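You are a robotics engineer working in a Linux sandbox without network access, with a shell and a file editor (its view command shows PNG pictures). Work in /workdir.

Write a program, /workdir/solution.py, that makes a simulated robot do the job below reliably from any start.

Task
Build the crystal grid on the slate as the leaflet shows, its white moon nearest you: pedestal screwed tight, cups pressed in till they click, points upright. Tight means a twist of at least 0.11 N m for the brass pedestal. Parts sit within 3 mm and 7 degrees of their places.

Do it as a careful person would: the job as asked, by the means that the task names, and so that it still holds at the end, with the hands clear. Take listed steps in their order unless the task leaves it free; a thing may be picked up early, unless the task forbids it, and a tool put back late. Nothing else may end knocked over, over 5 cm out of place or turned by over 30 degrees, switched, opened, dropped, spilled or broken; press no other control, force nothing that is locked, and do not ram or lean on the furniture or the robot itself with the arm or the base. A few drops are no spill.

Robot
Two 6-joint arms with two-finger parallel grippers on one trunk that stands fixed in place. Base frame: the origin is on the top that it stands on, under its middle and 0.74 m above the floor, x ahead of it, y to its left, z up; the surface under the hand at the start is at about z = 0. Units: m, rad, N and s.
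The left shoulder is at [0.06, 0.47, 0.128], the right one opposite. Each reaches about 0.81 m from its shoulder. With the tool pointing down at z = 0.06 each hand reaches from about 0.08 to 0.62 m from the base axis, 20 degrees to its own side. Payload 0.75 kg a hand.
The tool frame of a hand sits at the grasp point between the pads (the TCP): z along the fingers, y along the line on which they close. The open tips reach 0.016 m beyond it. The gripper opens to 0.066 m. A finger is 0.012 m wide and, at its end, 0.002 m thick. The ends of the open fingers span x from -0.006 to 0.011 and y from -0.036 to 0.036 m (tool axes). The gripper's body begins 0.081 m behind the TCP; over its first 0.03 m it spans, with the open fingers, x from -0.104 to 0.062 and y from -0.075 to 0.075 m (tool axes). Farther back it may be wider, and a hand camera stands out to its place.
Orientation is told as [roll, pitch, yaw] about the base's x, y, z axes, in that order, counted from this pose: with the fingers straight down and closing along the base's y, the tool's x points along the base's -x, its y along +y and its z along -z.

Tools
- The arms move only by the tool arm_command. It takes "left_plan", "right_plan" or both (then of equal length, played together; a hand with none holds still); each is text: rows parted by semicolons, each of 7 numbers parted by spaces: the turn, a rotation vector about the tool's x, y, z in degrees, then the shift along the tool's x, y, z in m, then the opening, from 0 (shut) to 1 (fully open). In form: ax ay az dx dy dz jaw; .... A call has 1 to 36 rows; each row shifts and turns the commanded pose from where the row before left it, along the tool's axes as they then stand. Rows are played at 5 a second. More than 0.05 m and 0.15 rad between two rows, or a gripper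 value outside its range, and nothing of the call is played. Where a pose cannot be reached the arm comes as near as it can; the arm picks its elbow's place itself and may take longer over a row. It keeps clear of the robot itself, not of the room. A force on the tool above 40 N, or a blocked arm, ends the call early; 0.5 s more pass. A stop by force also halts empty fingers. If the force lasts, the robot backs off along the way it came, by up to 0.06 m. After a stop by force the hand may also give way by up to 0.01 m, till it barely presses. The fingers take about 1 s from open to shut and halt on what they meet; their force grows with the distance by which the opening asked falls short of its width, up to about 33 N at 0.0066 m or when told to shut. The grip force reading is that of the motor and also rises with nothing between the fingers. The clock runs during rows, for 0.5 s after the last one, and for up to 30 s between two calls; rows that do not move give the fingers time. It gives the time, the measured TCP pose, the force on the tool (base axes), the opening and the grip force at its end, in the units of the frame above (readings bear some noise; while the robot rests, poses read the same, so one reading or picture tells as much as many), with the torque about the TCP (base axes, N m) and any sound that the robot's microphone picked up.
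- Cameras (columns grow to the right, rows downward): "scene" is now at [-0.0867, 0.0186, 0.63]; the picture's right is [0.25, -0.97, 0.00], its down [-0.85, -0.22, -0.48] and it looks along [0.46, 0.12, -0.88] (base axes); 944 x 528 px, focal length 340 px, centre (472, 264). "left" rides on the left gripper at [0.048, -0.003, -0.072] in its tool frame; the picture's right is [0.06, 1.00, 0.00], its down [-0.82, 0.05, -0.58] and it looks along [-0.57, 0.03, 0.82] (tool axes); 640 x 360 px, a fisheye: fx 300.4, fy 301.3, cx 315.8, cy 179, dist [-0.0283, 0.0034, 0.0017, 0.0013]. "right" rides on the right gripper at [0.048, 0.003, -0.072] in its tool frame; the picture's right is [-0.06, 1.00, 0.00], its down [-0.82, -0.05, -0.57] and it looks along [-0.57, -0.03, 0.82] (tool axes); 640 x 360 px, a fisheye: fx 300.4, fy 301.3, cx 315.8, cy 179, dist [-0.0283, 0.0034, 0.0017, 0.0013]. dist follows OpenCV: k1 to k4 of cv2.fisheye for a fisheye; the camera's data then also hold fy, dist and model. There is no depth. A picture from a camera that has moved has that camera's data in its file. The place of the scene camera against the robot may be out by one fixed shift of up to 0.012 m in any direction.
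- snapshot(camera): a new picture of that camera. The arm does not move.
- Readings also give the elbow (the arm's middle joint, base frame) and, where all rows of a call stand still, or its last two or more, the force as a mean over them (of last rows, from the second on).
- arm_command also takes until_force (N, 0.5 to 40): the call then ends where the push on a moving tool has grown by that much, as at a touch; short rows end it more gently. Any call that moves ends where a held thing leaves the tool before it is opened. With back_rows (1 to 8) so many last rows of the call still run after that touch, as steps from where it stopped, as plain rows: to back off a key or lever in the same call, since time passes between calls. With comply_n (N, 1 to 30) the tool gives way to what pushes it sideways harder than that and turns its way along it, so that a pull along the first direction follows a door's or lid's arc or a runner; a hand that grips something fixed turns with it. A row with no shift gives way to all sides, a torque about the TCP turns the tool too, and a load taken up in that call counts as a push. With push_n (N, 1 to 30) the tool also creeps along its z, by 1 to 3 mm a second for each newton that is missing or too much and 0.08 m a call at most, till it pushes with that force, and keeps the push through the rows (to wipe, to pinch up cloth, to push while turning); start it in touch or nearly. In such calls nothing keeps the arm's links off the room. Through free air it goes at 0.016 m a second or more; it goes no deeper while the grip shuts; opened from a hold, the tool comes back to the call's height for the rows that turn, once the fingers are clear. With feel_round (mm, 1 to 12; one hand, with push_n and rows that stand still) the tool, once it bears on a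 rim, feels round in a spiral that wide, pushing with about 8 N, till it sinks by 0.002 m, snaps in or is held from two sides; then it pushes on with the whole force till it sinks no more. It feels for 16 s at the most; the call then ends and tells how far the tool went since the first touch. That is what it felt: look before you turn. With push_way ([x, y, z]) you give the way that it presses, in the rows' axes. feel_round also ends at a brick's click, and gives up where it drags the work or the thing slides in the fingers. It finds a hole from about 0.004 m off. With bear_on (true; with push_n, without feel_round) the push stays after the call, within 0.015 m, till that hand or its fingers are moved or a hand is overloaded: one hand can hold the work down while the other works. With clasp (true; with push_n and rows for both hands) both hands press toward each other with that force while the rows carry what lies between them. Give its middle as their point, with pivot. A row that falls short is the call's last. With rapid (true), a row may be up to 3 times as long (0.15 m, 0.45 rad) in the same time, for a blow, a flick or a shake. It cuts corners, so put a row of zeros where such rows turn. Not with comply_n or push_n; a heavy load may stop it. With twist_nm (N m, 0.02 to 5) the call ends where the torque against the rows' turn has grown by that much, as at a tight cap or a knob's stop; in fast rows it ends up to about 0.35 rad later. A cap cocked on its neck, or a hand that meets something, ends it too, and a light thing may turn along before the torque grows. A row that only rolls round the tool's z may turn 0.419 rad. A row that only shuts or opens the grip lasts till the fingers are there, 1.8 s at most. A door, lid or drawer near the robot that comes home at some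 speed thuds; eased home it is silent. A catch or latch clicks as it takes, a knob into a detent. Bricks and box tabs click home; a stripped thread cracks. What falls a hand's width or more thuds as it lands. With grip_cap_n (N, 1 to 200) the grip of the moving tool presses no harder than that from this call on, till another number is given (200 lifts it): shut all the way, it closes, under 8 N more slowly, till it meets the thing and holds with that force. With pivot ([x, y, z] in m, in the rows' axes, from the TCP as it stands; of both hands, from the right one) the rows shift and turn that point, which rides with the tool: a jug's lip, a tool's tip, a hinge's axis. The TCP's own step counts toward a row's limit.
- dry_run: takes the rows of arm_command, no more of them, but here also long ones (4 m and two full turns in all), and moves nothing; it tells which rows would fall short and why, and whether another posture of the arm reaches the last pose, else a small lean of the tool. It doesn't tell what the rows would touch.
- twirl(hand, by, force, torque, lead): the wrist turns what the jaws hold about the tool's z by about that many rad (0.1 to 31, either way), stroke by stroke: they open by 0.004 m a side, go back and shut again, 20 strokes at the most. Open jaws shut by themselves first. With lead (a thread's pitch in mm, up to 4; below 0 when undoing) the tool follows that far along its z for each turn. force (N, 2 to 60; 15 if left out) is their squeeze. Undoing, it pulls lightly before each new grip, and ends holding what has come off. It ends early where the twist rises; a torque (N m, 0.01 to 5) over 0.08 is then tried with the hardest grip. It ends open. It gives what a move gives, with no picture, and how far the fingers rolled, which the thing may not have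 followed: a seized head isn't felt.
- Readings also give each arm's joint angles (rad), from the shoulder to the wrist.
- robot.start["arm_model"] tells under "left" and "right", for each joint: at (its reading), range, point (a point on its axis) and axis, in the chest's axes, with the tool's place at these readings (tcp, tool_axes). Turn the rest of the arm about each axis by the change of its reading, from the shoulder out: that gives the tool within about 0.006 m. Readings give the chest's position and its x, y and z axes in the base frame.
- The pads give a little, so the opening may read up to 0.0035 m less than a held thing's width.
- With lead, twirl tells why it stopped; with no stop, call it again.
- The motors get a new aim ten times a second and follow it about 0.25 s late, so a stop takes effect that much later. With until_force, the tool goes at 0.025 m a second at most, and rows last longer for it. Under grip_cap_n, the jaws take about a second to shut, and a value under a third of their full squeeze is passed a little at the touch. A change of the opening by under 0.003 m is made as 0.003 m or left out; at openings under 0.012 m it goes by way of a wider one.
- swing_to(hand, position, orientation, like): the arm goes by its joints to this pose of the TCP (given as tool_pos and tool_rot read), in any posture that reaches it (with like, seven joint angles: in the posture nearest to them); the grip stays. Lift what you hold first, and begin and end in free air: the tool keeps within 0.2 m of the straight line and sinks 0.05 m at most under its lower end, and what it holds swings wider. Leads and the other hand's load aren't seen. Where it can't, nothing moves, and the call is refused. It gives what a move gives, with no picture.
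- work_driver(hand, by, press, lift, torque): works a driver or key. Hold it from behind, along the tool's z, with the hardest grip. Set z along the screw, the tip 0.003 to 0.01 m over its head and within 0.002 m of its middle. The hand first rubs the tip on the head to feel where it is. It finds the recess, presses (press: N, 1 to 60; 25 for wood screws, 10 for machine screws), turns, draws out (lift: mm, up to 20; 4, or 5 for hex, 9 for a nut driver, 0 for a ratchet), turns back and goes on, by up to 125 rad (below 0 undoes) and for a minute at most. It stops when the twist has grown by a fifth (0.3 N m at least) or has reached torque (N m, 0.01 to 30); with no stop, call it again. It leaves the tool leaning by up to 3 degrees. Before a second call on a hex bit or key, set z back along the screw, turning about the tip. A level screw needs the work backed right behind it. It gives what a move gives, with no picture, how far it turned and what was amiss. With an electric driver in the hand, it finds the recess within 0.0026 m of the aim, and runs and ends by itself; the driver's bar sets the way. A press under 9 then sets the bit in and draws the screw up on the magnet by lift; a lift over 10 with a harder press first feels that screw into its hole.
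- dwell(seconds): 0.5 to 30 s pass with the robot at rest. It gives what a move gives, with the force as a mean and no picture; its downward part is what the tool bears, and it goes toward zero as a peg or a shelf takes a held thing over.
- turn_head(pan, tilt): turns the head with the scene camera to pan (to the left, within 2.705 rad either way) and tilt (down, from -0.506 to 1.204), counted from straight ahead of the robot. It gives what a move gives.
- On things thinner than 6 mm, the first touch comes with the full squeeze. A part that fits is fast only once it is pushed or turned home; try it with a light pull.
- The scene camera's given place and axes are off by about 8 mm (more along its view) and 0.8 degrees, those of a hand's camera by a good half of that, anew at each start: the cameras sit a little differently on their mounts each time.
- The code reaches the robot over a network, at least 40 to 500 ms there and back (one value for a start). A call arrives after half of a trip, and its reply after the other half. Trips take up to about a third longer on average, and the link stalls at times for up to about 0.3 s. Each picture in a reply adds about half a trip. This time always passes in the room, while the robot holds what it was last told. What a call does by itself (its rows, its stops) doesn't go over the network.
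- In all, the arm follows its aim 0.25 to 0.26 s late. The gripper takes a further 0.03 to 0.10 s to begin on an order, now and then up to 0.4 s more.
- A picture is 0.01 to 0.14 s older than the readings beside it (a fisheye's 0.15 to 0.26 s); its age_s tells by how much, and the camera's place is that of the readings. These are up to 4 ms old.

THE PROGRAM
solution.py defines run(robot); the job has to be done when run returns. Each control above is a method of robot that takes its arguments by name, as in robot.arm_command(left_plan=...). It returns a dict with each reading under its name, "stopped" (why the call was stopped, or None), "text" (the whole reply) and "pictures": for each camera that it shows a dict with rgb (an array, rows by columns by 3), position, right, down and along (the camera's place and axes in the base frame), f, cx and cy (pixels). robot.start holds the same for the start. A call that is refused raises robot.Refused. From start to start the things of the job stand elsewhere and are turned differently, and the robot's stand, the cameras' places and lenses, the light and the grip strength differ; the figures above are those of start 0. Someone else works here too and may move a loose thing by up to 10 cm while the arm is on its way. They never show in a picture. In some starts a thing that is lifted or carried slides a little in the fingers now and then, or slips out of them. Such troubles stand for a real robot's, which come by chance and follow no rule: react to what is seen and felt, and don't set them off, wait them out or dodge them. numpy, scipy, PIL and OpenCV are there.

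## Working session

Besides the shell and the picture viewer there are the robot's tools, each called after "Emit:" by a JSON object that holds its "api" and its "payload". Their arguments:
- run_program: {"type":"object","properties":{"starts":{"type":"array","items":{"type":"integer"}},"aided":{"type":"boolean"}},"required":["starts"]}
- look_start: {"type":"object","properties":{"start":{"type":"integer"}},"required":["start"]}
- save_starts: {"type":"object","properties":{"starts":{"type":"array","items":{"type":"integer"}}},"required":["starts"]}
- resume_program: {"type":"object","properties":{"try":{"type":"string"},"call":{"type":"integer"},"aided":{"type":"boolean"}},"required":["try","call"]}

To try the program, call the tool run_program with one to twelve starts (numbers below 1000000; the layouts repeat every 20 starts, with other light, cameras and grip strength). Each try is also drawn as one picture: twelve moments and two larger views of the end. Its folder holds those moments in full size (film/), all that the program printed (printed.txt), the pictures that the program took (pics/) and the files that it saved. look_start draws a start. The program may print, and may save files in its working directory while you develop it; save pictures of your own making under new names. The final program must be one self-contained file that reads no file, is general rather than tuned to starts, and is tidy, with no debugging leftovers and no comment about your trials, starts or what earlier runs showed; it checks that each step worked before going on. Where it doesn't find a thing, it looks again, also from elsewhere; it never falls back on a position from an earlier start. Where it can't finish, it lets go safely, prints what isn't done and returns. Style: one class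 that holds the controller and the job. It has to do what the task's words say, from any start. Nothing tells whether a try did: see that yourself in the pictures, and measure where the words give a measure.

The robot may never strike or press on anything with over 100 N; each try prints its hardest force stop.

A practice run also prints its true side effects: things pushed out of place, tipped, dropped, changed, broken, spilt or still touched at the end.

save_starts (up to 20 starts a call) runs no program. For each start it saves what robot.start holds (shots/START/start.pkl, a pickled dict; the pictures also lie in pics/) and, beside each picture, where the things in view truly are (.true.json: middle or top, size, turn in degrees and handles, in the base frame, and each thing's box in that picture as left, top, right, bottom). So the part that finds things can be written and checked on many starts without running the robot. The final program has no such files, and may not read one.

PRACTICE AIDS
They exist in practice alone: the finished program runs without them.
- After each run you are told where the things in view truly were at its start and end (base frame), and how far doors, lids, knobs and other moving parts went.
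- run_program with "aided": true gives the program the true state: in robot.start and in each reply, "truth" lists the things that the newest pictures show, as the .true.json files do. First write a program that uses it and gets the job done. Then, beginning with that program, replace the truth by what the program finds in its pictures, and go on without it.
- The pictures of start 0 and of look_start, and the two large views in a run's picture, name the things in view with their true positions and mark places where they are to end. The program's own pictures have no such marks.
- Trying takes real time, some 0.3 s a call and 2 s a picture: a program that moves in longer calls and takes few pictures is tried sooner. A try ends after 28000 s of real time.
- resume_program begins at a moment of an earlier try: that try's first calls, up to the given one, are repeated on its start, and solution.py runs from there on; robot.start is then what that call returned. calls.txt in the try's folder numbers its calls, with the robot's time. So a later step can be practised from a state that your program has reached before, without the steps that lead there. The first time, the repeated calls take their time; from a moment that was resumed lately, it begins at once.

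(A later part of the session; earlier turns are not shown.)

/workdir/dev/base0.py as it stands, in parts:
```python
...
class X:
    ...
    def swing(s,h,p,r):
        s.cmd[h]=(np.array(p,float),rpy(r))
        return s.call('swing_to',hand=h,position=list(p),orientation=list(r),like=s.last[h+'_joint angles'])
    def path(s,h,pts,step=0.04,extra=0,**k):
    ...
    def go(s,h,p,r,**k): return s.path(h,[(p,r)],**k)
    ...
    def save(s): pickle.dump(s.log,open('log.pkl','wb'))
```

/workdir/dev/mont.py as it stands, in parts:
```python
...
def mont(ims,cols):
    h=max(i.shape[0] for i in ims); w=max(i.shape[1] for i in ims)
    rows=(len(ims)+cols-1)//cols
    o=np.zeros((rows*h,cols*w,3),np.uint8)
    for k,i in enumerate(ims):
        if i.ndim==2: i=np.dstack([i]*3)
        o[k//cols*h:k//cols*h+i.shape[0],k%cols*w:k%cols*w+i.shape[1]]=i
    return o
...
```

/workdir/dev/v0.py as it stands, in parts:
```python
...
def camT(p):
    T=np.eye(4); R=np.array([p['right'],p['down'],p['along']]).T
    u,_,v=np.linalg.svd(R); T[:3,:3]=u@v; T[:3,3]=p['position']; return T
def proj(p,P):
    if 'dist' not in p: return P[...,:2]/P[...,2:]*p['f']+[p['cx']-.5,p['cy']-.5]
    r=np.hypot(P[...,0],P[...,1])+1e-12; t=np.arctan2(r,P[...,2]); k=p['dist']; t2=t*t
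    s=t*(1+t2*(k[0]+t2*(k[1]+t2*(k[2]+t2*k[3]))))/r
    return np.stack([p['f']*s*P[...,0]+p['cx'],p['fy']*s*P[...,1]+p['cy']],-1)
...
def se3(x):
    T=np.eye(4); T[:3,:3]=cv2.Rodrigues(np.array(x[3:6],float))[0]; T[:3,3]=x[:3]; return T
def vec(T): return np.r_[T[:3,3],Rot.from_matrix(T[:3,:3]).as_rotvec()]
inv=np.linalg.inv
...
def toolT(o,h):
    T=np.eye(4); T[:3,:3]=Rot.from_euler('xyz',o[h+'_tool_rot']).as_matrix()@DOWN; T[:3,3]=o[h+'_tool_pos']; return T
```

```bash
cd /workdir && cat >> dev/v0.py <<'E'
def fk(M,q,chest=None):
    T=np.eye(4); ax=[];pt=[]
    for j in range(7):
        a=np.array(M['axis'][j]); p=np.array(M['point'][j]); 
        if j==2: continue
        a=a/np.linalg.norm(a)
        ax.append(T[:3,:3]@a); pt.append(T[:3,:3]@p+T[:3,3]+[0,0,0.128])
        E=se3(np.r_[0,0,0,a*(q[j]-M['at'][j])]); E[:3,3]=p-E[:3,:3]@p; T=T@E
    E=np.eye(4); E[:3,:3]=np.array(M['tool_axes']).T; u,_,v=np.linalg.svd(E[:3,:3]); E[:3,:3]=u@v; E[:3,3]=M['tcp']
    T=T@E; T[2,3]+=0.128
    return T,np.array(ax),np.array(pt)
def jac(M,q):
    T,ax,pt=fk(M,q); return np.r_[np.cross(ax,T[:3,3]-pt).T,ax.T]
U=np.array([1e3]*3+[180/np.pi]*3)
def diff(A,B): return np.r_[A[:3,3]-B[:3,3],Rot.from_matrix(A[:3,:3]@B[:3,:3].T).as_rotvec()]
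def nudge(T,d):
    O=T.copy(); O[:3,:3]=se3(d)[:3,:3]@T[:3,:3]; O[:3,3]+=d[:3]; return O
E
cat > dev/a3.py <<'E'
import sys; sys.path.insert(0,'dev')
from v0 import *
from scipy.optimize import least_squares
np.set_printoptions(precision=2,suppress=True,linewidth=200)
for s in range(3):
    A=pickle.load(open(f'dev/calb{s}.pkl','rb')); AM=pickle.load(open(f'shots/{s}/start.pkl','rb'))['arm_model']
    for h in ('left','right'):
        B=[a for a in A if a['h']==h and a['n']>300][:31]; M=AM[h]
        for a in B: a['tool']=toolT(a['o'],h); a['q']=np.array(a['o'][h+'_joint angles']); a['J']=jac(M,a['q'])
        e=np.array([diff(fk(M,a['q'])[0],a['tool']) for a in B])*U
        X=np.array([vec(inv(a['tool'])@camT(a['p'])) for a in B]); X0=se3(X.mean(0))
        print(s,h,'fk-read',e.mean(0),e.std(0),'X',X.mean(0)*U,X.std(0)*U)
        def res(x,w=1):
            S=se3(x[:6]+[0.213,0,0.025,0,0,0]); dq=np.zeros(6); dq[1:5]=x[12:16] if len(x)>12 else 0
            return np.array([diff(S@a['T']@inv(se3(x[6:12])@X0),nudge(a['tool'],a['J']@dq))*U*[1,1,1,w,w,w]*(1 if w==1 else min(1,a['n']/2000)**2) for a in B]).ravel()
        for n in (12,16):
            r=least_squares(res,np.zeros(n),args=(3,),loss='soft_l1'); e=res(r.x).reshape(-1,6)
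            print('   S',r.x[:6]*U,'X',r.x[6:12]*U,'dq',r.x[12:]*57.3,'\n      res',e[:18].std(0),e[18:].std(0))
E
time python3 dev/a3.py
```

```text
0 left fk-read [ 0.01  0.02 -0.03 -0.01  0.    0.01] [0.31 0.24 0.3  0.06 0.05 0.06] X [ 47.61  -2.87 -71.65 -28.06 -26.45  83.58] [0.15 0.2  0.16 0.05 0.04 0.03]
   S [ 0.25 10.    1.94 -0.04  4.    0.93] X [ 2.37  2.97 -6.58 -0.45 -0.47  0.52] dq [] 
      res [1.12 1.38 2.78 0.46 0.2  0.44] [1.95 2.58 3.76 0.88 0.19 0.22]
   S [20.33  7.65  0.01 -0.09  0.5   1.17] X [ 2.16  3.   -6.06 -0.16  0.08 -0.82] dq [ 0.62 -0.34 -4.11 -1.59] 
      res [0.13 0.12 0.11 0.05 0.05 0.05] [0.2  0.16 0.14 0.08 0.06 0.06]
0 right fk-read [ 0.12 -0.01 -0.   -0.   -0.   -0.01] [0.28 0.27 0.24 0.07 0.04 0.06] X [ 47.84   1.42 -71.55 -26.87 -28.49  90.18] [0.71 0.23 0.17 0.05 0.05 0.03]
   S [ 9.11 -8.28  4.09 -0.6   1.47 -0.37] X [ 2.95 -0.21 -1.7  -0.11 -0.65 -1.08] dq [] 
      res [0.64 0.9  1.6  0.27 0.29 0.18] [1.31 1.16 1.84 0.38 0.22 0.12]
   S [16.28 -1.36  0.07  0.06  0.39 -0.49] X [ 2.89  0.07  0.5   0.08 -0.08 -0.7 ] dq [ 0.5  -0.29 -1.06 -1.85] 
      res [0.13 0.13 0.14 0.06 0.05 0.03] [0.23 0.28 0.32 0.04 0.05 0.07]
1 left fk-read [-0.03  0.07 -0.19  0.01 -0.   -0.01] [0.3  0.22 0.29 0.07 0.05 0.05] X [ 47.59  -2.67 -71.72 -28.1  -26.43  83.65] [0.19 0.16 0.13 0.04 0.04 0.03]
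   S [ 3.27 -2.91  0.64 -0.5   0.08 -0.02] X [-5.48 -3.    4.51  0.05 -0.49  1.75] dq [] 
      res [0.28 0.16 0.31 0.04 0.09 0.05] [0.51 0.3  0.84 0.09 0.12 0.06]
   S [ 2.67  0.24 -0.19 -0.02  0.17  0.01] X [-5.39 -2.94  3.44  0.13 -0.54  1.68] dq [ 0.01  0.26 -0.1   0.34] 
      res [0.17 0.09 0.1  0.04 0.03 0.04] [0.24 0.18 0.2  0.04 0.04 0.06]
1 right fk-read [-0.05 -0.13 -0.1  -0.02  0.03 -0.01] [0.27 0.23 0.26 0.05 0.05 0.06] X [ 49.33   3.03 -71.47 -26.9  -28.53  90.21] [0.19 0.84 0.21 0.04 0.04 0.04]
   S [ 10.77 -10.11  -0.54  -1.78  -0.05   0.27] X [-1.63 -4.61 -0.98 -0.5  -0.38 -1.55] dq [] 
      res [0.95 0.77 1.28 0.09 0.44 0.18] [1.18 0.55 2.54 0.11 0.51 0.11]
   S [ 9.12  2.15 -2.67 -0.32  0.34  0.48] X [-2.33 -4.12 -0.68  0.08  0.04 -2.1 ] dq [ 0.47 -0.15  1.3  -2.23] 
      res [0.14 0.14 0.12 0.05 0.02 0.07] [0.17 0.16 0.26 0.04 0.04 0.05]
2 left fk-read [-0.    0.02 -0.02  0.   -0.   -0.02] [0.28 0.22 0.29 0.06 0.05 0.06] X [ 47.48  -2.7  -71.69 -27.99 -26.4   83.6 ] [0.14 0.15 0.16 0.04 0.06 0.03]
   S [ 3.84 -6.39 -1.6  -0.18 -1.72 -0.71] X [ 1.54  2.87  7.01 -0.32  0.04  1.01] dq [] 
      res [0.88 0.74 1.1  0.28 0.11 0.19] [0.72 1.17 1.26 0.45 0.09 0.14]
   S [-6.26 -2.62 -1.96  0.27 -0.12 -0.73] X [ 1.39  2.87  6.3  -0.53 -0.49  1.61] dq [-0.23  0.37  1.99  1.1 ] 
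      res [0.11 0.09 0.11 0.04 0.04 0.04] [0.25 0.13 0.35 0.06 0.04 0.05]
2 right fk-read [-0.1   0.06  0.03 -0.    0.01  0.03] [0.34 0.26 0.31 0.07 0.05 0.05] X [ 48.98   3.33 -71.54 -26.9  -28.42  90.19] [0.34 0.83 0.21 0.06 0.03 0.03]
   S [ 4.2  -1.28  0.14 -0.12  0.52 -0.2 ] X [-5.17  1.99 -0.73 -0.32 -0.1  -0.12] dq [] 
      res [0.39 0.3  0.48 0.1  0.05 0.07] [0.37 0.4  0.59 0.18 0.08 0.07]
   S [ 8.31 -1.69  1.17 -0.07 -0.23 -0.27] X [-5.43  1.99  0.3  -0.44 -0.07  0.19] dq [-0.18 -0.06 -0.87  0.02] 
      res [0.15 0.13 0.13 0.04 0.04 0.04] [0.12 0.15 0.15 0.05 0.03 0.05]
real	0m11.930s
user	0m11.862s
sys	0m0.130s
```

```bash
cd /workdir && cat > dev/a4.py <<'E'
import sys; sys.path.insert(0,'dev')
from v0 import *
np.set_printoptions(precision=1,suppress=True,linewidth=200,floatmode='fixed')
for s in range(3):
    L=pickle.load(open(f'runs/003_start{s}/log.pkl','rb')); AM=L[0][2]['arm_model']; prev={}; E={'left':[],'right':[]}
    for i,(n,k,o,cmd) in enumerate(L):
        if n not in('arm_command','dwell'): continue
        if n!='dwell': h='left' if 'left_plan' in k else 'right'
        C=np.eye(4); C[:3,3],C[:3,:3]=cmd[h]; q=np.array(o[h+'_joint angles']); J=jac(AM[h],q)
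        d=diff(toolT(o,h),C); e=np.linalg.solve(J,d); q6=np.delete(q,2); mv=q6-prev.get(h,q6); prev[h]=q6
        tau=J.T@np.r_[o[h+'_force'],o[h+'_ft_torque']]
        E[h].append((e,mv,tau))
        if s==0 and h=='left' and (i>72 or 14<i<36): print(i,'d',d*U,'e',e*1e3,'mv',np.round(mv*1e3).astype(int),'tau',tau)
    for h in E:
        e,mv,tau=[np.array(a) for a in zip(*E[h][6:37])]
        print(s,h,'+',[('%.1f+-%.1f'%(e[mv[:,j]>0.02,j].mean()*1e3,e[mv[:,j]>0.02,j].std()*1e3)) for j in range(6)])
        print(s,h,'-',[('%.1f+-%.1f'%(e[mv[:,j]<-0.02,j].mean()*1e3,e[mv[:,j]<-0.02,j].std()*1e3)) for j in range(6)],'kp',[round(-np.polyfit(e[:,j],tau[:,j],1)[0]) for j in range(6)])
E
time python3 dev/a4.py
```

```text
15 d [-1.4  5.2 -5.5  1.2  0.5  0.1] e [-2.8  3.5 15.5 -5.0  3.4  0.5] mv [477 326  25 350 253 394] tau [ 0.1  0.2  1.4 -0.0  0.8 -0.1]
16 d [-1.1  3.9 -8.7  1.2  0.6  0.7] e [-1.6  8.8 15.4  2.4 -0.7 10.4] mv [ 274  472 -545  -39   40 -167] tau [-0.0  0.1  2.0  0.1  1.5  0.1]
18 d [ 0.8  4.2 -9.0  1.3  0.5  0.8] e [-5.4 10.5 13.2  4.6  1.5  6.8] mv [ 117   31  -63 -167   72 -590] tau [-0.5  0.2  1.5  0.1  1.1  0.1]
20 d [ -2.7   1.6 -11.4   1.7   0.5  -0.6] e [ 5.4 28.0 -0.8 -0.7  3.7 -4.3] mv [ -65  -98  342  340 -199  414] tau [ 0.1 -0.1 -1.9  0.1 -1.2 -0.1]
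22 d [-3.4  3.5 -8.8  1.3  0.3 -0.7] e [ 5.5  9.0 14.5 -3.1  0.9 -5.7] mv [ -28  218 -457   59  202    5] tau [ 0.7  1.1  2.6 -0.1  1.6 -0.1]
24 d [ 1.7 -0.0 -9.1  1.4  0.6  0.2] e [-6.3 28.8 -6.3  4.2  3.9 -5.1] mv [  46 -427  618 -242 -207  110] tau [-0.4 -0.0 -1.7 -0.2 -1.1 -0.0]
26 d [-3.4  3.7 -7.0  1.1  0.6  0.4] e [ 2.8  5.4 16.9 -0.9 -1.2  9.2] mv [-259  211 -281  136  103 -644] tau [ 0.2  0.6  2.2 -0.0  1.3  0.0]
28 d [-1.2  3.4 -8.5  1.2  0.5 -0.3] e [-0.4  8.9 15.9  3.0 -3.4 -6.3] mv [ 314  175 -311  -84  220  872] tau [-0.2  0.7  2.1 -0.1  1.3 -0.1]
30 d [-0.8  3.3 -9.4  1.4  0.6 -0.3] e [-0.5 13.3  8.8 -1.9  4.9 -4.9] mv [-204  160 -265   23   35  163] tau [ 0.2  0.7  2.4  0.0  1.9 -0.0]
32 d [  1.1   1.3 -17.9   2.3   0.5   0.7] e [-3.8 40.7 -7.4  3.1  8.1  8.1] mv [ 255  -52  113  -65   10 -754] tau [-0.2 -0.1 -1.6 -0.0 -1.4  0.1]
34 d [ -3.3   1.3 -20.9   2.7   0.4  -0.6] e [ 7.1 41.0  3.7 -2.2  3.3 -2.5] mv [ -24  -11  -54   86   96 1270] tau [ 0.4  0.8 -0.2  0.2 -0.6  0.0]
74 d [-2.1 -1.1 -6.8  0.9  1.1  0.1] e [ 6.2 19.9  2.0  1.4  2.5  8.2] mv [ -77  -51   72  -59  -10 -476] tau [ 0.1  0.0 -1.3  0.1 -0.9  0.1]
76 d [-1.4  6.3 -7.0  1.3  0.5 -0.1] e [-2.0  3.8 19.4  1.1  1.6 -3.6] mv [ 534  410 -365  -14  -80 1234] tau [ 0.2  0.7  2.0  0.1  1.1 -0.0]
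77 d [-2.2  5.6 -7.4  1.4  0.4  0.2] e [ 1.4  5.5 18.2 -1.6  1.1  4.8] mv [ 0  4 -5 -2  0  3] tau [0.2 0.3 1.6 0.1 0.9 0.0]
79 d [-3.3  5.0 -7.7  1.4  0.4  0.2] e [ 4.2  6.5 17.6 -1.6  0.6  7.6] mv [ 0  1 -2  0  0  0] tau [0.2 0.4 1.8 0.2 1.1 0.0]
81 d [-4.5  4.2 -8.0  1.4  0.4  0.2] e [ 7.3  8.0 16.2 -1.5  0.4 10.7] mv [ 0  4 -3  0  0  0] tau [-0.3  0.6  2.1 -0.1  1.2  0.1]
83 d [-2.8  3.9 -8.0  1.2  0.3  0.2] e [ 3.8  8.8 14.9 -1.5 -1.9  7.2] mv [ 0  0 -2  0  0  0] tau [ 0.4  0.2  1.2  0.2  0.8 -0.0]
85 d [-1.2  3.8 -7.9  1.2  0.3  0.2] e [ 0.5 10.6 11.8 -1.5 -0.5  3.9] mv [0 0 0 0 0 0] tau [ 0.2  0.2  0.6  0.0  0.3 -0.1]
87 d [ 0.3  3.7 -7.9  1.2  0.3  0.2] e [-2.6 12.4  9.0 -1.6  0.6  0.8] mv [0 0 0 0 0 0] tau [-0.1 -0.2  0.0 -0.1  0.2 -0.1]
89 d [ 1.7  3.7 -8.0  1.2  0.4  0.2] e [-6.3 13.9  6.9 -0.2  1.2 -2.3] mv [0 0 0 0 0 3] tau [-0.3 -0.4 -0.5 -0.1 -0.1 -0.1]
91 d [ 1.5  2.1 -8.1  1.1  0.3  0.2] e [-4.1 17.6  1.3 -1.6  1.5  0.4] mv [ 0  0  0  0 -2  0] tau [-0.3 -1.1 -1.4 -0.2 -0.5 -0.1]
93 d [ 1.2  1.9 -9.8  1.3  0.4  0.2] e [-3.6 22.3  0.1 -0.9  1.6  0.6] mv [ 0  0  7  0 -4  0] tau [-0.4 -0.6 -1.5 -0.2 -0.8 -0.0]
95 d [  0.7   2.1 -11.6   1.6   0.5   0.3] e [-2.6 27.2 -0.8 -1.1  3.3  2.6] mv [ 0  0  7  0 -1  0] tau [-0.2  0.1 -1.4 -0.1 -1.0 -0.0]
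97 d [  0.6   3.7 -11.6   1.6   0.5   0.3] e [-3.5 22.4  6.8 -1.1  0.5  1.7] mv [0 0 0 0 0 0] tau [-0.1  0.3 -0.2 -0.0 -0.3 -0.0]
99 d [  0.4   5.4 -11.5   1.6   0.5   0.3] e [-4.3 17.0 14.8 -1.1 -2.2  0.8] mv [2 0 0 0 0 0] tau [ 0.2  0.6  1.3  0.1  0.7 -0.1]
101 d [  0.4   6.3 -10.7   1.7   0.4   0.2] e [-4.3 14.2 16.5 -2.7  0.4  0.4] mv [ 0  0 -4  0  5  0] tau [ 0.1  0.8  1.8  0.1  0.9 -0.1]
103 d [ 0.7  6.0 -8.8  1.3  0.4  0.2] e [-5.4  8.4 18.5 -0.9 -2.9 -1.3] mv [ 0  0 -7 -2  0  2] tau [-0.4  0.7  2.0 -0.2  1.0 -0.0]
105 d [ 0.3  5.2 -8.8  1.3  0.4  0.2] e [-4.0 10.3 15.5 -0.9 -1.7  0.1] mv [ 2  0 -5  0  5  2] tau [-0.1  0.6  1.9 -0.0  1.1 -0.0]
107 d [ 0.3  5.1 -9.6  1.4  0.4  0.2] e [-3.6 12.8 14.5 -1.7 -1.1  0.8] mv [ 0  0 -2  0  4  0] tau [-0.2  0.6  1.9 -0.1  1.1 -0.0]
109 d [  0.1   5.1 -10.5   1.6   0.4   0.2] e [-2.8 14.9 14.4 -2.5 -1.0  1.8] mv [ 0  0 -3  0  5  0] tau [-0.2  0.6  1.5 -0.1  0.8 -0.1]
111 d [ 0.1  4.8 -8.9  1.5  0.4  0.2] e [-3.3 13.0 11.5 -0.9  2.3  0.9] mv [0 0 0 0 0 0] tau [-0.1 -0.0  1.0 -0.1  0.8 -0.0]
113 d [ 0.4  3.9 -7.5  1.3  0.3  0.2] e [-2.7 12.5  7.2 -2.3  4.2  2.0] mv [ 0  0 -2  0 -4  0] tau [-0.2 -0.2  0.3 -0.1  0.4 -0.0]
115 d [ 0.7  3.0 -5.9  1.0  0.2  0.2] e [-2.7 10.1  5.2 -2.1  3.0  1.9] mv [ 0  2  0  0 -5  0] tau [-0.0 -0.5 -0.2  0.0  0.1 -0.0]
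117 d [ 0.9  2.3 -4.6  0.7  0.1  0.2] e [-2.8  7.3  4.9 -1.9  0.4  1.9] mv [ 1  0  0  0 -3  0] tau [ 0.4 -0.6 -0.7  0.1 -0.1 -0.0]
119 d [ 0.3  2.5 -5.0  0.9  0.2  0.2] e [-1.6  8.4  4.7 -2.0  2.4  3.0] mv [ 0  0  2  0 -2  0] tau [-0.4 -0.5 -0.1 -0.2  0.1 -0.0]
121 d [-2.6 -1.0 -8.1  0.8  1.4 -0.0] e [ 9.4 15.7 13.6 -2.3 -1.7  9.5] mv [-813 -660  443    0  229 -316] tau [-0.0  0.5  0.2  0.1 -0.3  0.0]
0 left + ['-3.3+-2.3', '6.8+-3.7', '-1.1+-3.0', '-1.4+-2.3', '-0.4+-2.6', '-3.7+-2.2']
0 left - ['6.0+-2.7', '25.1+-8.0', '15.3+-4.2', '2.1+-2.1', '2.7+-2.3', '8.6+-3.1'] kp [-34, 13, -173, -11, 124, -8]
0 right + ['-3.5+-2.5', '6.0+-2.6', '2.2+-2.9', '-1.6+-2.5', '-2.5+-2.4', '-4.2+-3.8']
0 right - ['4.1+-2.5', '19.3+-9.7', '18.8+-3.4', '2.3+-1.7', '3.2+-3.0', '5.3+-2.5'] kp [-28, 16, -176, 9, 32, -8]
1 left + ['-3.2+-1.5', '5.0+-3.9', '1.6+-5.3', '-1.3+-2.6', '-4.0+-4.5', '-3.2+-3.0']
1 left - ['5.2+-2.8', '22.9+-8.6', '19.5+-3.9', '1.4+-2.6', '-1.5+-4.1', '6.3+-3.6'] kp [-23, 16, -151, -8, 59, -7]
1 right + ['-2.8+-2.9', '7.0+-2.3', '4.1+-4.4', '-2.4+-1.7', '-2.6+-3.2', '-6.4+-3.7']
1 right - ['4.6+-4.6', '22.0+-6.6', '16.2+-3.6', '1.9+-2.2', '-0.5+-2.2', '6.5+-4.9'] kp [-11, 12, -180, -8, 17, -6]
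2 left + ['-4.4+-2.2', '8.2+-4.2', '0.3+-5.8', '-2.8+-2.6', '-0.5+-4.1', '-4.4+-3.5']
2 left - ['6.1+-3.1', '23.7+-4.9', '12.5+-4.8', '1.9+-2.1', '2.1+-3.9', '5.8+-3.5'] kp [-12, 8, -139, -12, 9, -5]
2 right + ['-4.4+-3.3', '6.2+-3.0', '-1.2+-3.7', '-1.5+-2.9', '-0.7+-4.5', '-5.9+-5.1']
2 right - ['4.5+-3.7', '22.1+-5.3', '17.8+-5.6', '1.8+-2.3', '2.5+-5.3', '3.9+-4.3'] kp [-26, 23, -134, 1, 5, -6]
real	0m1.157s
user	0m1.019s
sys	0m0.274s
```

```bash
cd /workdir && cat > dev/a5.py <<'E'
import sys; sys.path.insert(0,'dev')
from v0 import *
from scipy.optimize import least_squares
np.set_printoptions(precision=2,suppress=True,linewidth=200)
def grav(M,q):
    T,ax,pt=fk(M,q); tau=np.zeros(6)
    for m,c,upto in ((0.8,pt[1]*0.35+pt[2]*0.65,2),(0.75,pt[2]*0.45+pt[4]*0.55,3),(0.85,T[:3,3]-0.11*T[:3,2],6)):
        tau[:upto]+=(np.cross(c-pt,[0,0,-9.81*m])*ax).sum(1)[:upto]
    return tau
for s in range(3):
    A=pickle.load(open(f'dev/calb{s}.pkl','rb')); AM=pickle.load(open(f'shots/{s}/start.pkl','rb'))['arm_model']
    for h in ('left','right'):
        B=[a for a in A if a['h']==h]; M=AM[h]; pq=np.zeros(7)
        for a in B:
            a['tool']=toolT(a['o'],h); a['q']=np.array(a['o'][h+'_joint angles']); a['J']=jac(M,a['q']); a['g']=grav(M,a['q']); a['s']=np.delete(np.sign(a['q']-pq),2); pq=a['q']
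        B=[a for a in B[:31] if a['n']>300]
        X=np.array([vec(inv(a['tool'])@camT(a['p'])) for a in B]); X0=se3(X.mean(0))
        def res(x,w=1):
            x=np.r_[x,np.zeros(30)]
            S=se3(np.r_[x[:3],0,0,0]+[0.213,0,0.025,0,0,0]); dq=np.r_[x[9:14],0]
            return np.array([diff(S@a['T']@inv(se3(x[3:9])@X0),fk(M,np.insert(np.linalg.solve(a['J'],a['d'])+dq+np.r_[0,x[14:18],0]*a['g']+x[18:24]*a['s'],2,0)+a['q'])[0])*U*[1,1,1,w,w,w]*(1 if w==1 else min(1,a['n']/1500)) for a in B]).ravel()
        for a in B: a['d']=diff(a['tool'],fk(M,a['q'])[0])
        print(s,h)
        for n in (14,16,18,24):
            r=least_squares(res,np.zeros(n),args=(3,),loss='soft_l1',max_nfev=8); e=res(r.x).reshape(-1,6)
            print('   S',r.x[:3]*1e3,'X',r.x[3:9]*U,'dq',r.x[9:14]*57.3,r.x[14:]*1e3,'\n      res',e[:18].std(0),e[18:].std(0),round(r.cost,2))
E
time python3 dev/a5.py
```

```text
0 left
   S [1.7  8.95 0.38] X [ 3.67  1.53 -2.22 -0.45 -0.21  0.37] dq [ 0.64  0.07 -0.31 -0.78 -0.26] [] 
      res [0.66 1.61 1.37 0.35 0.18 0.35] [0.89 1.54 1.31 0.65 0.16 0.2 ] 364.27
   S [ 3.09  3.35 -0.84] X [ 2.32  0.61 -1.6  -0.16 -0.05  0.14] dq [ 0.29  0.01 -0.05 -0.2  -0.02] [ 0.83 -3.28] 
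      res [1.   1.57 1.45 0.37 0.18 0.41] [1.41 1.53 1.02 0.67 0.17 0.22] 450.28
   S [ 3.09  3.35 -0.84] X [ 2.32  0.61 -1.6  -0.16 -0.05  0.14] dq [ 0.29  0.01 -0.05 -0.2  -0.02] [ 0.83 -3.28  0.12  0.07] 
      res [1.   1.57 1.45 0.37 0.18 0.41] [1.41 1.53 1.02 0.67 0.17 0.22] 450.26
   S [ 2.92  3.41 -0.88] X [ 2.33  0.61 -1.55 -0.16 -0.05  0.14] dq [ 0.28  0.01 -0.05 -0.19 -0.02] [ 0.8  -3.24  0.1   0.07  0.81 -0.19 -0.28 -0.58 -0.68 -0.09] 
      res [1.13 1.48 1.43 0.37 0.18 0.41] [1.32 1.43 1.01 0.68 0.16 0.19] 450.01
0 right
   S [ 7.59 -6.6   3.1 ] X [ 2.63  2.95  2.62  0.02 -0.29 -0.25] dq [ 0.51 -0.14 -0.33 -0.14 -0.36] [] 
      res [1.27 0.89 0.66 0.13 0.13 0.17] [0.83 1.02 1.15 0.24 0.09 0.12] 244.17
   S [ 6.69 -2.04  2.75] X [ 4.23  4.7   2.66  0.01 -0.12 -0.1 ] dq [ 0.27 -0.04 -0.07 -0.03 -0.12] [-1.56 -4.49] 
      res [1.42 1.8  1.79 0.17 0.09 0.2 ] [0.78 1.36 1.91 0.18 0.14 0.14] 354.21
   S [ 6.69 -2.04  2.75] X [ 4.23  4.7   2.66  0.01 -0.12 -0.1 ] dq [ 0.27 -0.04 -0.07 -0.03 -0.12] [-1.56 -4.49  0.01  0.02] 
      res [1.42 1.8  1.79 0.17 0.09 0.2 ] [0.78 1.36 1.91 0.18 0.14 0.14] 354.2
   S [ 6.68 -2.04  2.74] X [ 4.21  4.71  2.65  0.01 -0.12 -0.1 ] dq [ 0.27 -0.04 -0.07 -0.03 -0.12] [-1.56 -4.48  0.    0.02  0.87 -0.03  0.14 -0.04  0.18 -0.07] 
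      res [1.33 1.81 1.8  0.17 0.09 0.19] [0.67 1.38 1.92 0.18 0.14 0.13] 352.79
1 left
   S [ 1.58 -0.39  1.33] X [-3.63 -2.08  1.45 -0.04 -0.06  0.12] dq [ 0.13  0.04  0.06 -0.08  0.03] [] 
      res [0.79 0.58 0.16 0.2  0.24 0.03] [0.91 0.42 0.31 0.16 0.25 0.05] 130.12
   S [ 2.05 -1.25  1.52] X [-5.78 -2.73  1.9  -0.04 -0.15  0.24] dq [ 0.24 -0.01  0.03 -0.15 -0.01] [-0.27  1.9 ] 
      res [0.25 0.26 0.2  0.16 0.21 0.04] [0.43 0.28 0.39 0.14 0.23 0.05] 82.35
   S [ 2.06 -1.28  1.52] X [-5.82 -2.73  1.9  -0.04 -0.15  0.25] dq [ 0.24 -0.01  0.03 -0.15 -0.01] [-0.28  1.91  0.01 -0.03] 
      res [0.26 0.27 0.2  0.16 0.21 0.04] [0.43 0.28 0.39 0.14 0.23 0.05] 82.01
   S [1.27 0.2  1.59] X [-3.6  -2.34  1.7  -0.03 -0.07  0.11] dq [ 0.12  0.01  0.02 -0.07 -0.01] [ 0.05  1.13  0.01 -0.   -0.23 -0.18 -0.    0.19  0.14 -0.08] 
      res [0.65 0.62 0.19 0.19 0.23 0.04] [0.77 0.3  0.33 0.14 0.25 0.05] 115.09
1 right
   S [ 6.62 -2.86  1.71] X [-1.71 -3.24  1.17 -0.2  -0.13 -0.29] dq [ 0.44 -0.2  -0.29  0.2  -0.3 ] [] 
      res [0.98 0.57 0.54 0.15 0.3  0.17] [0.76 0.65 0.59 0.15 0.34 0.1 ] 150.33
   S [ 4.49 -0.69  3.26] X [-0.53 -3.6   3.08 -0.17 -0.05 -0.19] dq [ 0.29 -0.05 -0.1   0.17 -0.15] [ 0.05 -5.79] 
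      res [0.9  0.77 0.49 0.18 0.26 0.18] [0.9  0.8  0.42 0.19 0.25 0.11] 233.9
   S [ 4.49 -0.69  3.26] X [-0.53 -3.6   3.08 -0.17 -0.05 -0.19] dq [ 0.29 -0.05 -0.1   0.17 -0.15] [ 0.05 -5.79  0.05  0.02] 
      res [0.9  0.77 0.49 0.18 0.26 0.18] [0.9  0.8  0.42 0.19 0.25 0.11] 233.9
   S [ 4.1  -0.72  3.11] X [-0.7  -3.27  2.96 -0.16 -0.05 -0.18] dq [ 0.27 -0.05 -0.09  0.16 -0.14] [ 0.03 -5.52  0.04  0.03  0.24  0.11 -0.21 -0.5  -0.32 -0.24] 
      res [0.82 0.75 0.47 0.19 0.25 0.17] [0.82 0.81 0.35 0.18 0.25 0.12] 247.89
2 left
   S [ 1.34 -4.21  2.22] X [2.86 2.89 2.49 0.03 0.05 0.04] dq [0.02 0.09 0.16 0.06 0.09] [] 
      res [0.72 0.83 0.59 0.35 0.19 0.2 ] [1.21 0.95 0.67 0.48 0.11 0.14] 158.44
   S [ 0.79 -2.35  0.05] X [1.81 1.48 0.19 0.02 0.01 0.01] dq [ 0.01 -0.    0.04  0.02  0.03] [-0.83  2.49] 
      res [0.64 0.93 0.52 0.35 0.19 0.2 ] [0.81 1.08 0.48 0.5  0.12 0.14] 247.16
   S [ 0.79 -2.35  0.05] X [1.81 1.48 0.19 0.02 0.01 0.01] dq [ 0.01 -0.    0.04  0.02  0.03] [-0.83  2.49 -0.01 -0.  ] 
      res [0.64 0.93 0.52 0.35 0.19 0.2 ] [0.81 1.08 0.48 0.5  0.12 0.14] 247.16
   S [ 0.79 -2.35  0.05] X [1.81 1.48 0.19 0.02 0.01 0.01] dq [ 0.01 -0.    0.04  0.02  0.03] [-0.83  2.48 -0.01 -0.   -0.08 -0.06  0.13  0.13 -0.03  0.08] 
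      res [0.62 0.94 0.53 0.35 0.19 0.2 ] [0.8  1.08 0.5  0.5  0.12 0.15] 247.26
2 right
   S [ 3.23 -1.44  0.39] X [-4.07  2.16  0.28 -0.01 -0.06 -0.05] dq [ 0.14 -0.07 -0.05 -0.04 -0.05] [] 
      res [0.43 0.58 0.3  0.16 0.18 0.07] [0.49 0.34 0.28 0.23 0.14 0.08] 27.76
   S [ 5.01 -0.66  1.05] X [-5.4   2.05  0.14 -0.52 -0.04  0.17] dq [ 0.3  -0.06 -0.38 -0.71 -0.03] [-0.31  1.86] 
      res [0.19 0.17 0.19 0.05 0.04 0.04] [0.14 0.16 0.2  0.07 0.03 0.05] 2.02
   S [ 5.08 -0.61  1.25] X [-5.42  2.05 -0.03 -0.5  -0.04  0.16] dq [ 0.29 -0.06 -0.16 -0.69 -0.03] [-0.29  0.68 -1.91  0.1 ] 
      res [0.19 0.17 0.19 0.04 0.04 0.04] [0.14 0.16 0.21 0.06 0.03 0.05] 2.01
   S [ 5.09 -0.55  1.29] X [-5.45  2.06 -0.1  -0.5  -0.05  0.16] dq [ 0.29 -0.03 -0.18 -0.69 -0.03] [-0.35  0.75 -2.3  -0.33  0.03  0.12 -0.05  0.01  0.    0.25] 
      res [0.19 0.17 0.2  0.04 0.04 0.04] [0.14 0.16 0.2  0.07 0.03 0.05] 1.99
real	0m36.019s
user	0m36.023s
sys	0m0.074s
```

```bash
cd /workdir && cat >> dev/v0.py <<'E'
def gn(f,x,it=4,h=1e-6):
    x=np.array(x,float)
    for _ in range(it):
        r=f(x); J=np.array([(f(x+e*h)-r)/h for e in np.eye(len(x))]).T; x=x-np.linalg.lstsq(J,r,rcond=None)[0]
    return x,(f(x)**2).sum(),np.sqrt(np.diag(np.linalg.pinv(J.T@J)))
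E
sed -i 's/r=least_squares(res,np.zeros(n),args=(3,),loss=.soft_l1.,max_nfev=8);/r=type("r",(),{}); r.x,r.cost,_=gn(lambda x:res(x,3),np.zeros(n));/; s/for n in (14,16,18,24)/for n in (14,16,18)/' dev/a5.py; time python3 dev/a5.py
```

```text
0 left
   S [12.67  4.16 -0.47] X [ 2.1   3.01 -5.85 -0.29 -0.02 -1.02] dq [ 1.19  0.7  -0.27 -4.49 -1.79] [] 
      res [0.15 0.19 0.4  0.1  0.05 0.07] [0.19 0.21 0.55 0.04 0.07 0.06] 11.76
   S [12.22  4.86  1.49] X [ 2.15  3.05 -6.18 -0.25  0.   -1.06] dq [ 1.23  0.22 -0.31 -4.53 -1.57] [0.66 0.28] 
      res [0.16 0.17 0.43 0.08 0.05 0.07] [0.18 0.2  0.48 0.03 0.07 0.06] 10.42
   S [12.24  4.79  1.89] X [ 2.15  3.03 -6.55 -0.25 -0.   -1.06] dq [ 1.23  0.23 -0.31 -4.53 -1.56] [ 0.64  0.16 -4.52 -0.7 ] 
      res [0.16 0.18 0.43 0.08 0.05 0.07] [0.18 0.19 0.48 0.03 0.07 0.06] 10.35
0 right
   S [13.74 -0.11  0.47] X [ 2.8   0.03  0.47  0.16 -0.18 -0.61] dq [ 0.49  0.5  -0.34 -1.34 -1.84] [] 
      res [0.18 0.16 0.34 0.08 0.05 0.03] [0.26 0.43 0.32 0.07 0.04 0.07] 6.63
   S [13.78 -0.15 -0.37] X [ 2.79  0.04  0.77  0.17 -0.18 -0.61] dq [ 0.48  0.57 -0.91 -1.33 -1.95] [-0.13  3.22] 
      res [0.17 0.16 0.34 0.08 0.05 0.03] [0.25 0.43 0.35 0.06 0.05 0.07] 6.4
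   S [13.9  -0.09 -0.45] X [ 2.78  0.03  1.11  0.16 -0.17 -0.62] dq [ 0.48  0.55 -0.72 -1.34 -1.89] [-0.07  2.05 -0.81  9.03] 
      res [0.16 0.14 0.35 0.07 0.05 0.03] [0.25 0.44 0.33 0.06 0.05 0.07] 6.22
1 left
   S [ 3.14  0.13 -0.08] X [-5.42 -2.97  3.35  0.1  -0.58  1.62] dq [ 0.03  0.01  0.25 -0.23  0.3 ] [] 
      res [0.17 0.12 0.17 0.04 0.03 0.04] [0.26 0.17 0.29 0.05 0.05 0.06] 3.49
   S [2.98 0.35 1.53] X [-5.4  -2.95  2.89  0.11 -0.57  1.6 ] dq [ 0.04 -0.26  0.64 -0.24  0.49] [ 0.43 -2.29] 
      res [0.17 0.11 0.17 0.04 0.03 0.04] [0.25 0.15 0.27 0.06 0.04 0.06] 3.18
   S [2.97 0.36 1.6 ] X [-5.4  -2.95  2.76  0.11 -0.57  1.6 ] dq [ 0.04 -0.25  0.61 -0.24  0.47] [ 0.41 -2.12 -0.29 -1.46] 
      res [0.17 0.11 0.17 0.04 0.03 0.04] [0.25 0.16 0.27 0.06 0.04 0.06] 3.18
1 right
   S [14.02  1.06  0.67] X [-2.36 -4.17 -0.44  0.1  -0.07 -2.09] dq [-0.48  0.09 -0.16  1.18 -2.18] [] 
      res [0.19 0.13 0.2  0.06 0.03 0.07] [0.17 0.2  0.26 0.06 0.05 0.05] 4.51
   S [14.05  1.11  0.6 ] X [-2.37 -4.17 -0.45  0.1  -0.07 -2.09] dq [-0.48  0.12 -0.14  1.19 -2.19] [-0.04 -0.1 ] 
      res [0.19 0.13 0.2  0.06 0.03 0.07] [0.18 0.2  0.26 0.06 0.05 0.05] 4.51
   S [13.97  1.09  0.52] X [-2.37 -4.16 -0.47  0.1  -0.07 -2.09] dq [-0.47  0.12 -0.2   1.19 -2.21] [-0.06  0.33  3.16 -3.74] 
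      res [0.18 0.13 0.2  0.06 0.04 0.07] [0.19 0.19 0.26 0.06 0.05 0.05] 4.41
2 left
   S [-0.96 -1.21  0.71] X [ 1.5   2.79  6.14 -0.48 -0.48  1.66] dq [-0.75 -0.5   0.36  2.15  1.17] [] 
      res [0.14 0.11 0.17 0.04 0.05 0.05] [0.27 0.15 0.37 0.06 0.04 0.05] 3.65
   S [-0.92 -1.24  0.9 ] X [ 1.49  2.8   6.09 -0.48 -0.49  1.66] dq [-0.76 -0.51  0.53  2.15  1.2 ] [ 0.02 -0.95] 
      res [0.14 0.1  0.17 0.05 0.05 0.05] [0.27 0.14 0.36 0.06 0.04 0.05] 3.62
   S [-0.89 -1.27  1.26] X [ 1.5   2.81  5.71 -0.49 -0.48  1.66] dq [-0.76 -0.49  0.52  2.16  1.19] [ 0.01 -0.93 -3.66 -2.23] 
      res [0.14 0.11 0.17 0.05 0.04 0.05] [0.27 0.13 0.36 0.06 0.04 0.05] 3.59
2 right
   S [ 4.79 -0.96  2.3 ] X [-5.32  1.97 -0.37 -0.5  -0.05  0.17] dq [ 0.3  -0.26 -0.03 -0.69  0.08] [] 
      res [0.21 0.17 0.18 0.04 0.04 0.05] [0.15 0.19 0.23 0.05 0.03 0.05] 4.11
   S [ 5.03 -0.7   1.16] X [-5.34  1.99  0.03 -0.49 -0.06  0.14] dq [ 0.28 -0.04 -0.31 -0.67 -0.03] [-0.33  1.42] 
      res [0.2  0.16 0.19 0.04 0.03 0.04] [0.14 0.15 0.2  0.07 0.03 0.05] 3.91
   S [ 5.05 -0.67  1.4 ] X [-5.34  1.99 -0.24 -0.48 -0.05  0.14] dq [ 0.27 -0.03 -0.33 -0.67 -0.04] [-0.35  1.53 -2.77 -1.52] 
      res [0.2  0.16 0.19 0.04 0.04 0.04] [0.14 0.15 0.2  0.07 0.03 0.05] 3.89
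real	0m24.035s
user	0m23.957s
sys	0m0.136s
```

```bash
cd /workdir && cat > dev/a6.py <<'E'
import sys; sys.path.insert(0,'dev')
from v0 import *; from mont import mont
np.set_printoptions(precision=2,suppress=True,linewidth=200)
ims=[]
for s in range(3):
    A=pickle.load(open(f'dev/calb{s}.pkl','rb')); L=pickle.load(open(f'runs/003_start{s}/log.pkl','rb')); AM=L[0][2]['arm_model']
    for h in ('left','right'):
        B=[a for a in A if a['h']==h]; M=AM[h]
        for a in B: a['tool']=toolT(a['o'],h); a['q']=np.array(a['o'][h+'_joint angles']); a['r']=inv(fk(M,a['q'])[0])@a['tool']
        B=[a for a in B[:31] if a['n']>300]
        X0=se3(np.array([vec(inv(a['tool'])@camT(a['p'])) for a in B]).mean(0))
        sig=np.r_[[0.03]*3,[0.01,0.01,0.03],[0.02,0.02,0.06,0.06,0.06],[0.005]*3,[0.008]*3]
        def res(x,w=3):
            S=se3(x[:6]+[0.213,0,0.025,0,0,0]); dq=np.r_[0,x[6],0,x[7:11]]
            return np.r_[np.array([diff(S@a['T']@inv(nudge(X0,x[11:])),fk(M,dq+a['q'])[0]@a['r'])*U*[1,1,1,w,w,w]*min(1,a['n']/1500)/0.15 for a in B]).ravel(),x/sig]
        x,c,sd=gn(res,np.zeros(17)); X=nudge(X0,x[11:])
        print(s,h,x[:6]*U,x[6:11]*57.3,x[11:]*U,c,sd[11:]*U)
        p=[o['pictures'][h] for n,k,o,_ in L if n=='snapshot' and k['camera']==h][0]
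        for sg in (1,-1):
            Xg,Zg=np.meshgrid(np.arange(-20,20,1/8)*1e-3,np.arange(-30,22,1/8)*1e-3)
            P=(np.stack([Xg,Xg*0+sg*0.033,Zg],-1)-X[:3,3])@X[:3,:3]; uv=(proj(p,P)+[1.25,0.8]).astype(np.float32)
            im=cv2.convertScaleAbs(cv2.remap(p['rgb'],uv[...,0],uv[...,1],cv2.INTER_CUBIC)[...,::-1],alpha=1.6)
            im[::3,::40]=(0,255,0); im[::40,::3]=(0,255,0); im[240,:]=255; im[:,160]=255; ims.append(im)
cv2.imwrite('dev/m1.jpg',mont(ims,6))
E
time python3 dev/a6.py
```

```text
0 left [20.24  7.51  0.17 -0.15  0.49  1.19] [ 0.57 -0.23 -4.1  -1.71  0.89] [ 2.05  2.81 -5.83 -0.19  0.07 -0.02] 144.02661622975484 [0.07 0.4  0.28 0.02 0.02 0.45]
0 right [16.21 -1.28 -0.6   0.03  0.42 -0.5 ] [ 0.57 -0.3  -1.03 -1.86 -0.64] [ 2.94  0.14  0.81  0.08 -0.09 -0.04] 128.940738269747 [0.08 0.41 0.33 0.02 0.02 0.45]
1 left [ 2.61  0.12  0.12 -0.04  0.17  0.01] [-0.01  0.25 -0.09  0.33 -1.58] [-4.77 -2.57  3.75  0.12 -0.54  0.1 ] 117.66819388894149 [0.08 0.34 0.3  0.02 0.02 0.45]
1 right [ 9.05  2.06 -2.59 -0.33  0.35  0.49] [ 0.47 -0.15  1.33 -2.2  -2.15] [-2.21 -4.11 -0.56  0.08  0.02  0.  ] 141.46193439656952 [0.08 0.38 0.31 0.02 0.02 0.45]
2 left [-6.41 -2.81 -1.83  0.26 -0.11 -0.75] [-0.22  0.37  2.01  1.07 -1.63] [ 2.12  2.09  6.67 -0.54 -0.49 -0.01] 110.50971451925463 [0.08 0.4  0.32 0.02 0.02 0.45]
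2 right [ 8.28 -1.66  1.25 -0.08 -0.21 -0.3 ] [-0.16 -0.09 -0.85  0.04  0.26] [-5.33  1.39  0.27 -0.44 -0.08 -0.05] 119.29375953098561 [0.08 0.35 0.3  0.02 0.02 0.45]
real	0m5.844s
user	0m5.780s
sys	0m0.216s
```

View /workdir/dev/m1.jpg

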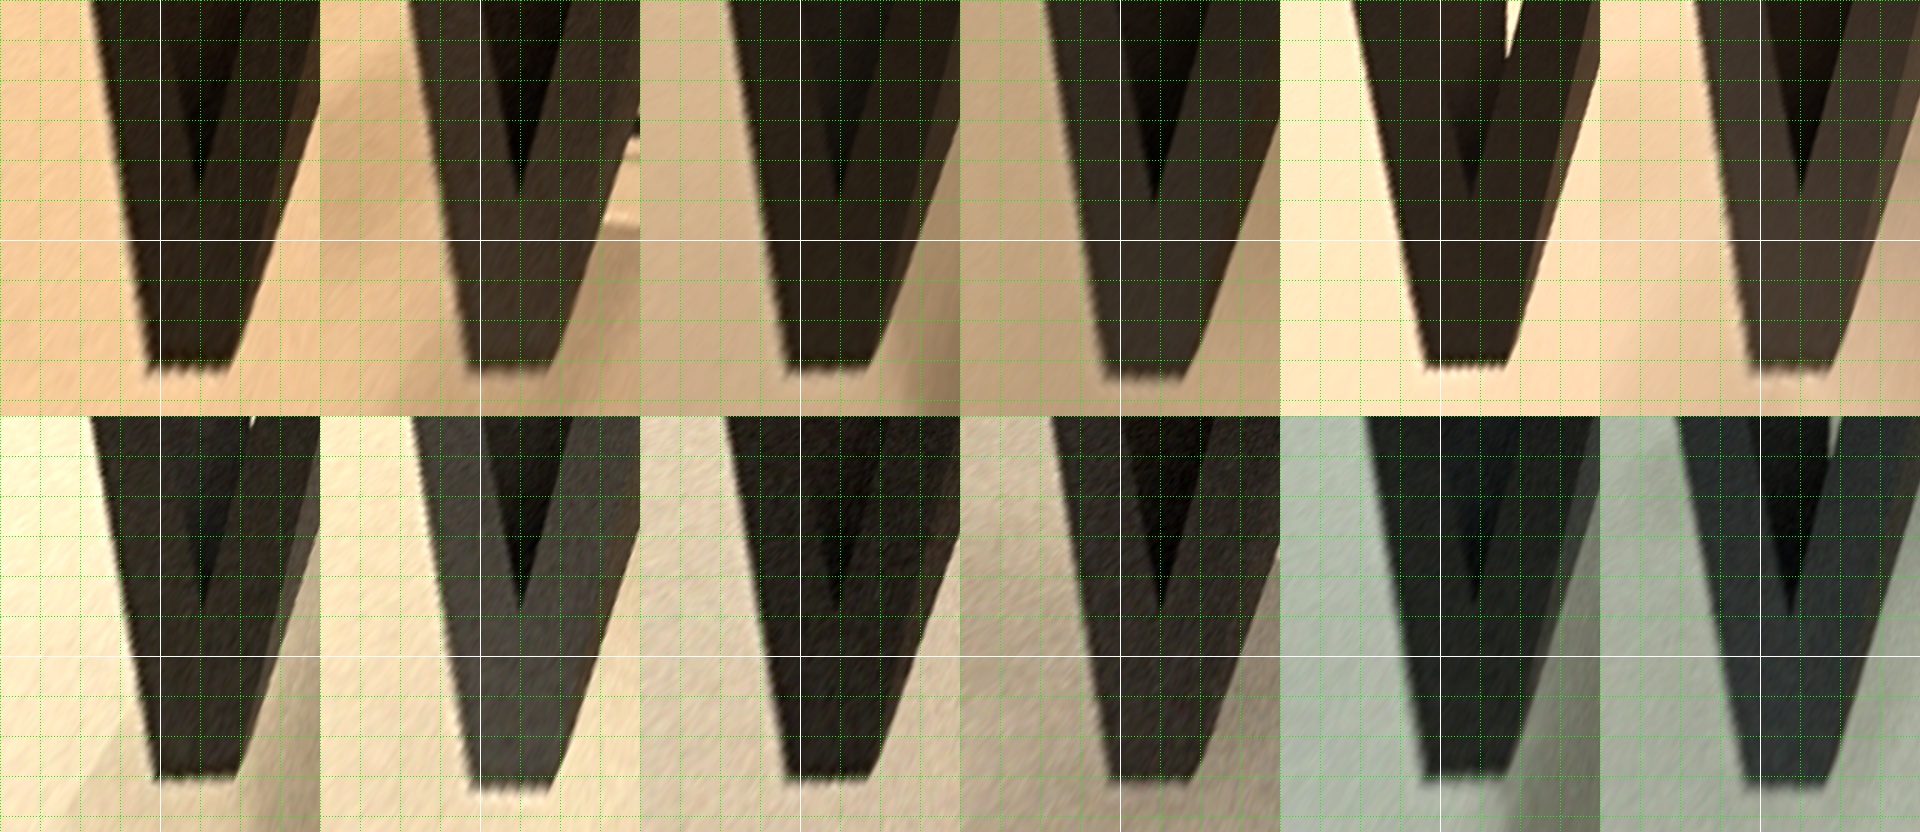

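```bash
cd /workdir && (cat dev/base0.py; sed -n '/^def se3/,/^inv=/p;/^def fk/,/^def gn/p' dev/v0.py | head -n -1; cat <<'E'
def run(robot):
    x=X(robot); AM=robot.start['arm_model']
    try: print(len(open('/workdir/dev/v0.py').read()))
    except Exception as e: print(e)
    def goq(h,qs,**k): return x.path(h,[(T[:3,3],T[:3,:3]) for T in [fk(AM[h],q)[0] for q in qs]],**k)
    try:
        x.swing('left',[0.3,0.36,0.2],[0,0,0]); x.swing('right',[0.3,-0.36,0.2],[0,0,0])
        for h,p in (('left',[0.22,0.0,0.08]),('right',[0.2,-0.2,0.12])):
            x.go(h,p,[0,0,0],extra=2)
            C=np.eye(4); C[:3,3],C[:3,:3]=x.cmd[h]; q=np.array(x.last[h+'_joint angles'])
            for _ in range(5): q=q+np.insert(np.linalg.solve(jac(AM[h],q),diff(C,fk(AM[h],q)[0])),2,0)
            u=np.array([1,-1,0,1,1,1,1])*1e-3
            for d in [2]*18+[-2]*18+[30,0,0,1,1,1,1,1,1,-30,0,0,-1,-1,-1,-1,-1,-1]:
                q=q+u*d; goq(h,[q])
            for n,d in ((4,10),(4,-10),(12,3),(12,-3),(3,40),(3,-40)):
                goq(h,[q+u*d*(i+1) for i in range(n)]); q=q+u*d*n; goq(h,[q])
            for d in (0,2,2,2,-2,-2,-2):
                q=q+u*d; b=np.array([8,-14,0,14,4,4,8])*1e-3
                goq(h,[q+b*a for a in (1.3,1.3,-1.1,-1.1,0.9,0.9,-0.75,-0.75,0.6,0.6,-0.5,-0.5,0)])
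            x.go(h,[0.3,0.36 if h=='left' else -0.36,0.2],[0,0,0])
    finally: x.save()
E
) > solution.py
```

```text
(no output)
```

Emit:
{"api": "run_program", "payload": {"starts": [3], "aided": true}}

```text
start 3: the program ran to its end; ended at 174 s after 152 calls; force stops 0; side effects: none; picture: runs/004_start3/film.png
truly, at the start (base frame, m): amethyst ball middle [0.323, -0.23, 0.036], turned 90.0 degrees; red stone ball middle [0.176, -0.265, 0.03], turned 90.0 degrees; milky quartz point middle [0.118, 0.34, 0.039], turned 98.0 degrees; orange stone ball middle [0.176, 0.265, 0.03], turned 90.0 degrees; pink calcite point middle [0.183, 0.34, 0.039], turned 115.0 degrees; yellow stone ball middle [0.108, -0.265, 0.03], turned 90.0 degrees; milky quartz point middle [0.248, 0.34, 0.039], turned 132.0 degrees; green stone ball middle [0.108, 0.265, 0.03], turned 90.0 degrees; pink calcite point middle [0.118, -0.34, 0.039], turned 149.0 degrees; teal stone ball middle [0.244, -0.265, 0.03], turned 90.0 degrees; milky quartz point middle [0.183, -0.34, 0.039], turned 166.0 degrees; blue stone ball middle [0.244, 0.265, 0.03], turned 90.0 degrees; pink calcite point middle [0.248, -0.34, 0.039], turned -177.0 degrees; brass pedestal middle [0.323, 0.23, 0.037], turned 90.0 degrees; brass cup middle [0.118, 0.195, 0.025], turned 90.0 degrees; brass cup middle [0.178, 0.195, 0.025], turned 90.0 degrees
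truly, at the end (base frame, m): amethyst ball middle [0.323, -0.23, 0.036], turned 90.0 degrees; red stone ball middle [0.176, -0.265, 0.03], turned 90.0 degrees; milky quartz point middle [0.118, 0.34, 0.039], turned 98.0 degrees; orange stone ball middle [0.176, 0.265, 0.03], turned 90.0 degrees; pink calcite point middle [0.183, 0.34, 0.039], turned 115.0 degrees; yellow stone ball middle [0.108, -0.265, 0.03], turned 90.0 degrees; milky quartz point middle [0.248, 0.34, 0.039], turned 132.0 degrees; green stone ball middle [0.108, 0.265, 0.03], turned 90.0 degrees; pink calcite point middle [0.118, -0.34, 0.039], turned 149.0 degrees; teal stone ball middle [0.244, -0.265, 0.03], turned 90.0 degrees; milky quartz point middle [0.183, -0.34, 0.039], turned 166.0 degrees; blue stone ball middle [0.244, 0.265, 0.03], turned 90.0 degrees; pink calcite point middle [0.248, -0.34, 0.039], turned -177.0 degrees; brass pedestal middle [0.323, 0.23, 0.037], turned 90.0 degrees; brass cup middle [0.118, 0.195, 0.025], turned 90.0 degrees; brass cup middle [0.178, 0.195, 0.025], turned 90.0 degrees
5954
```

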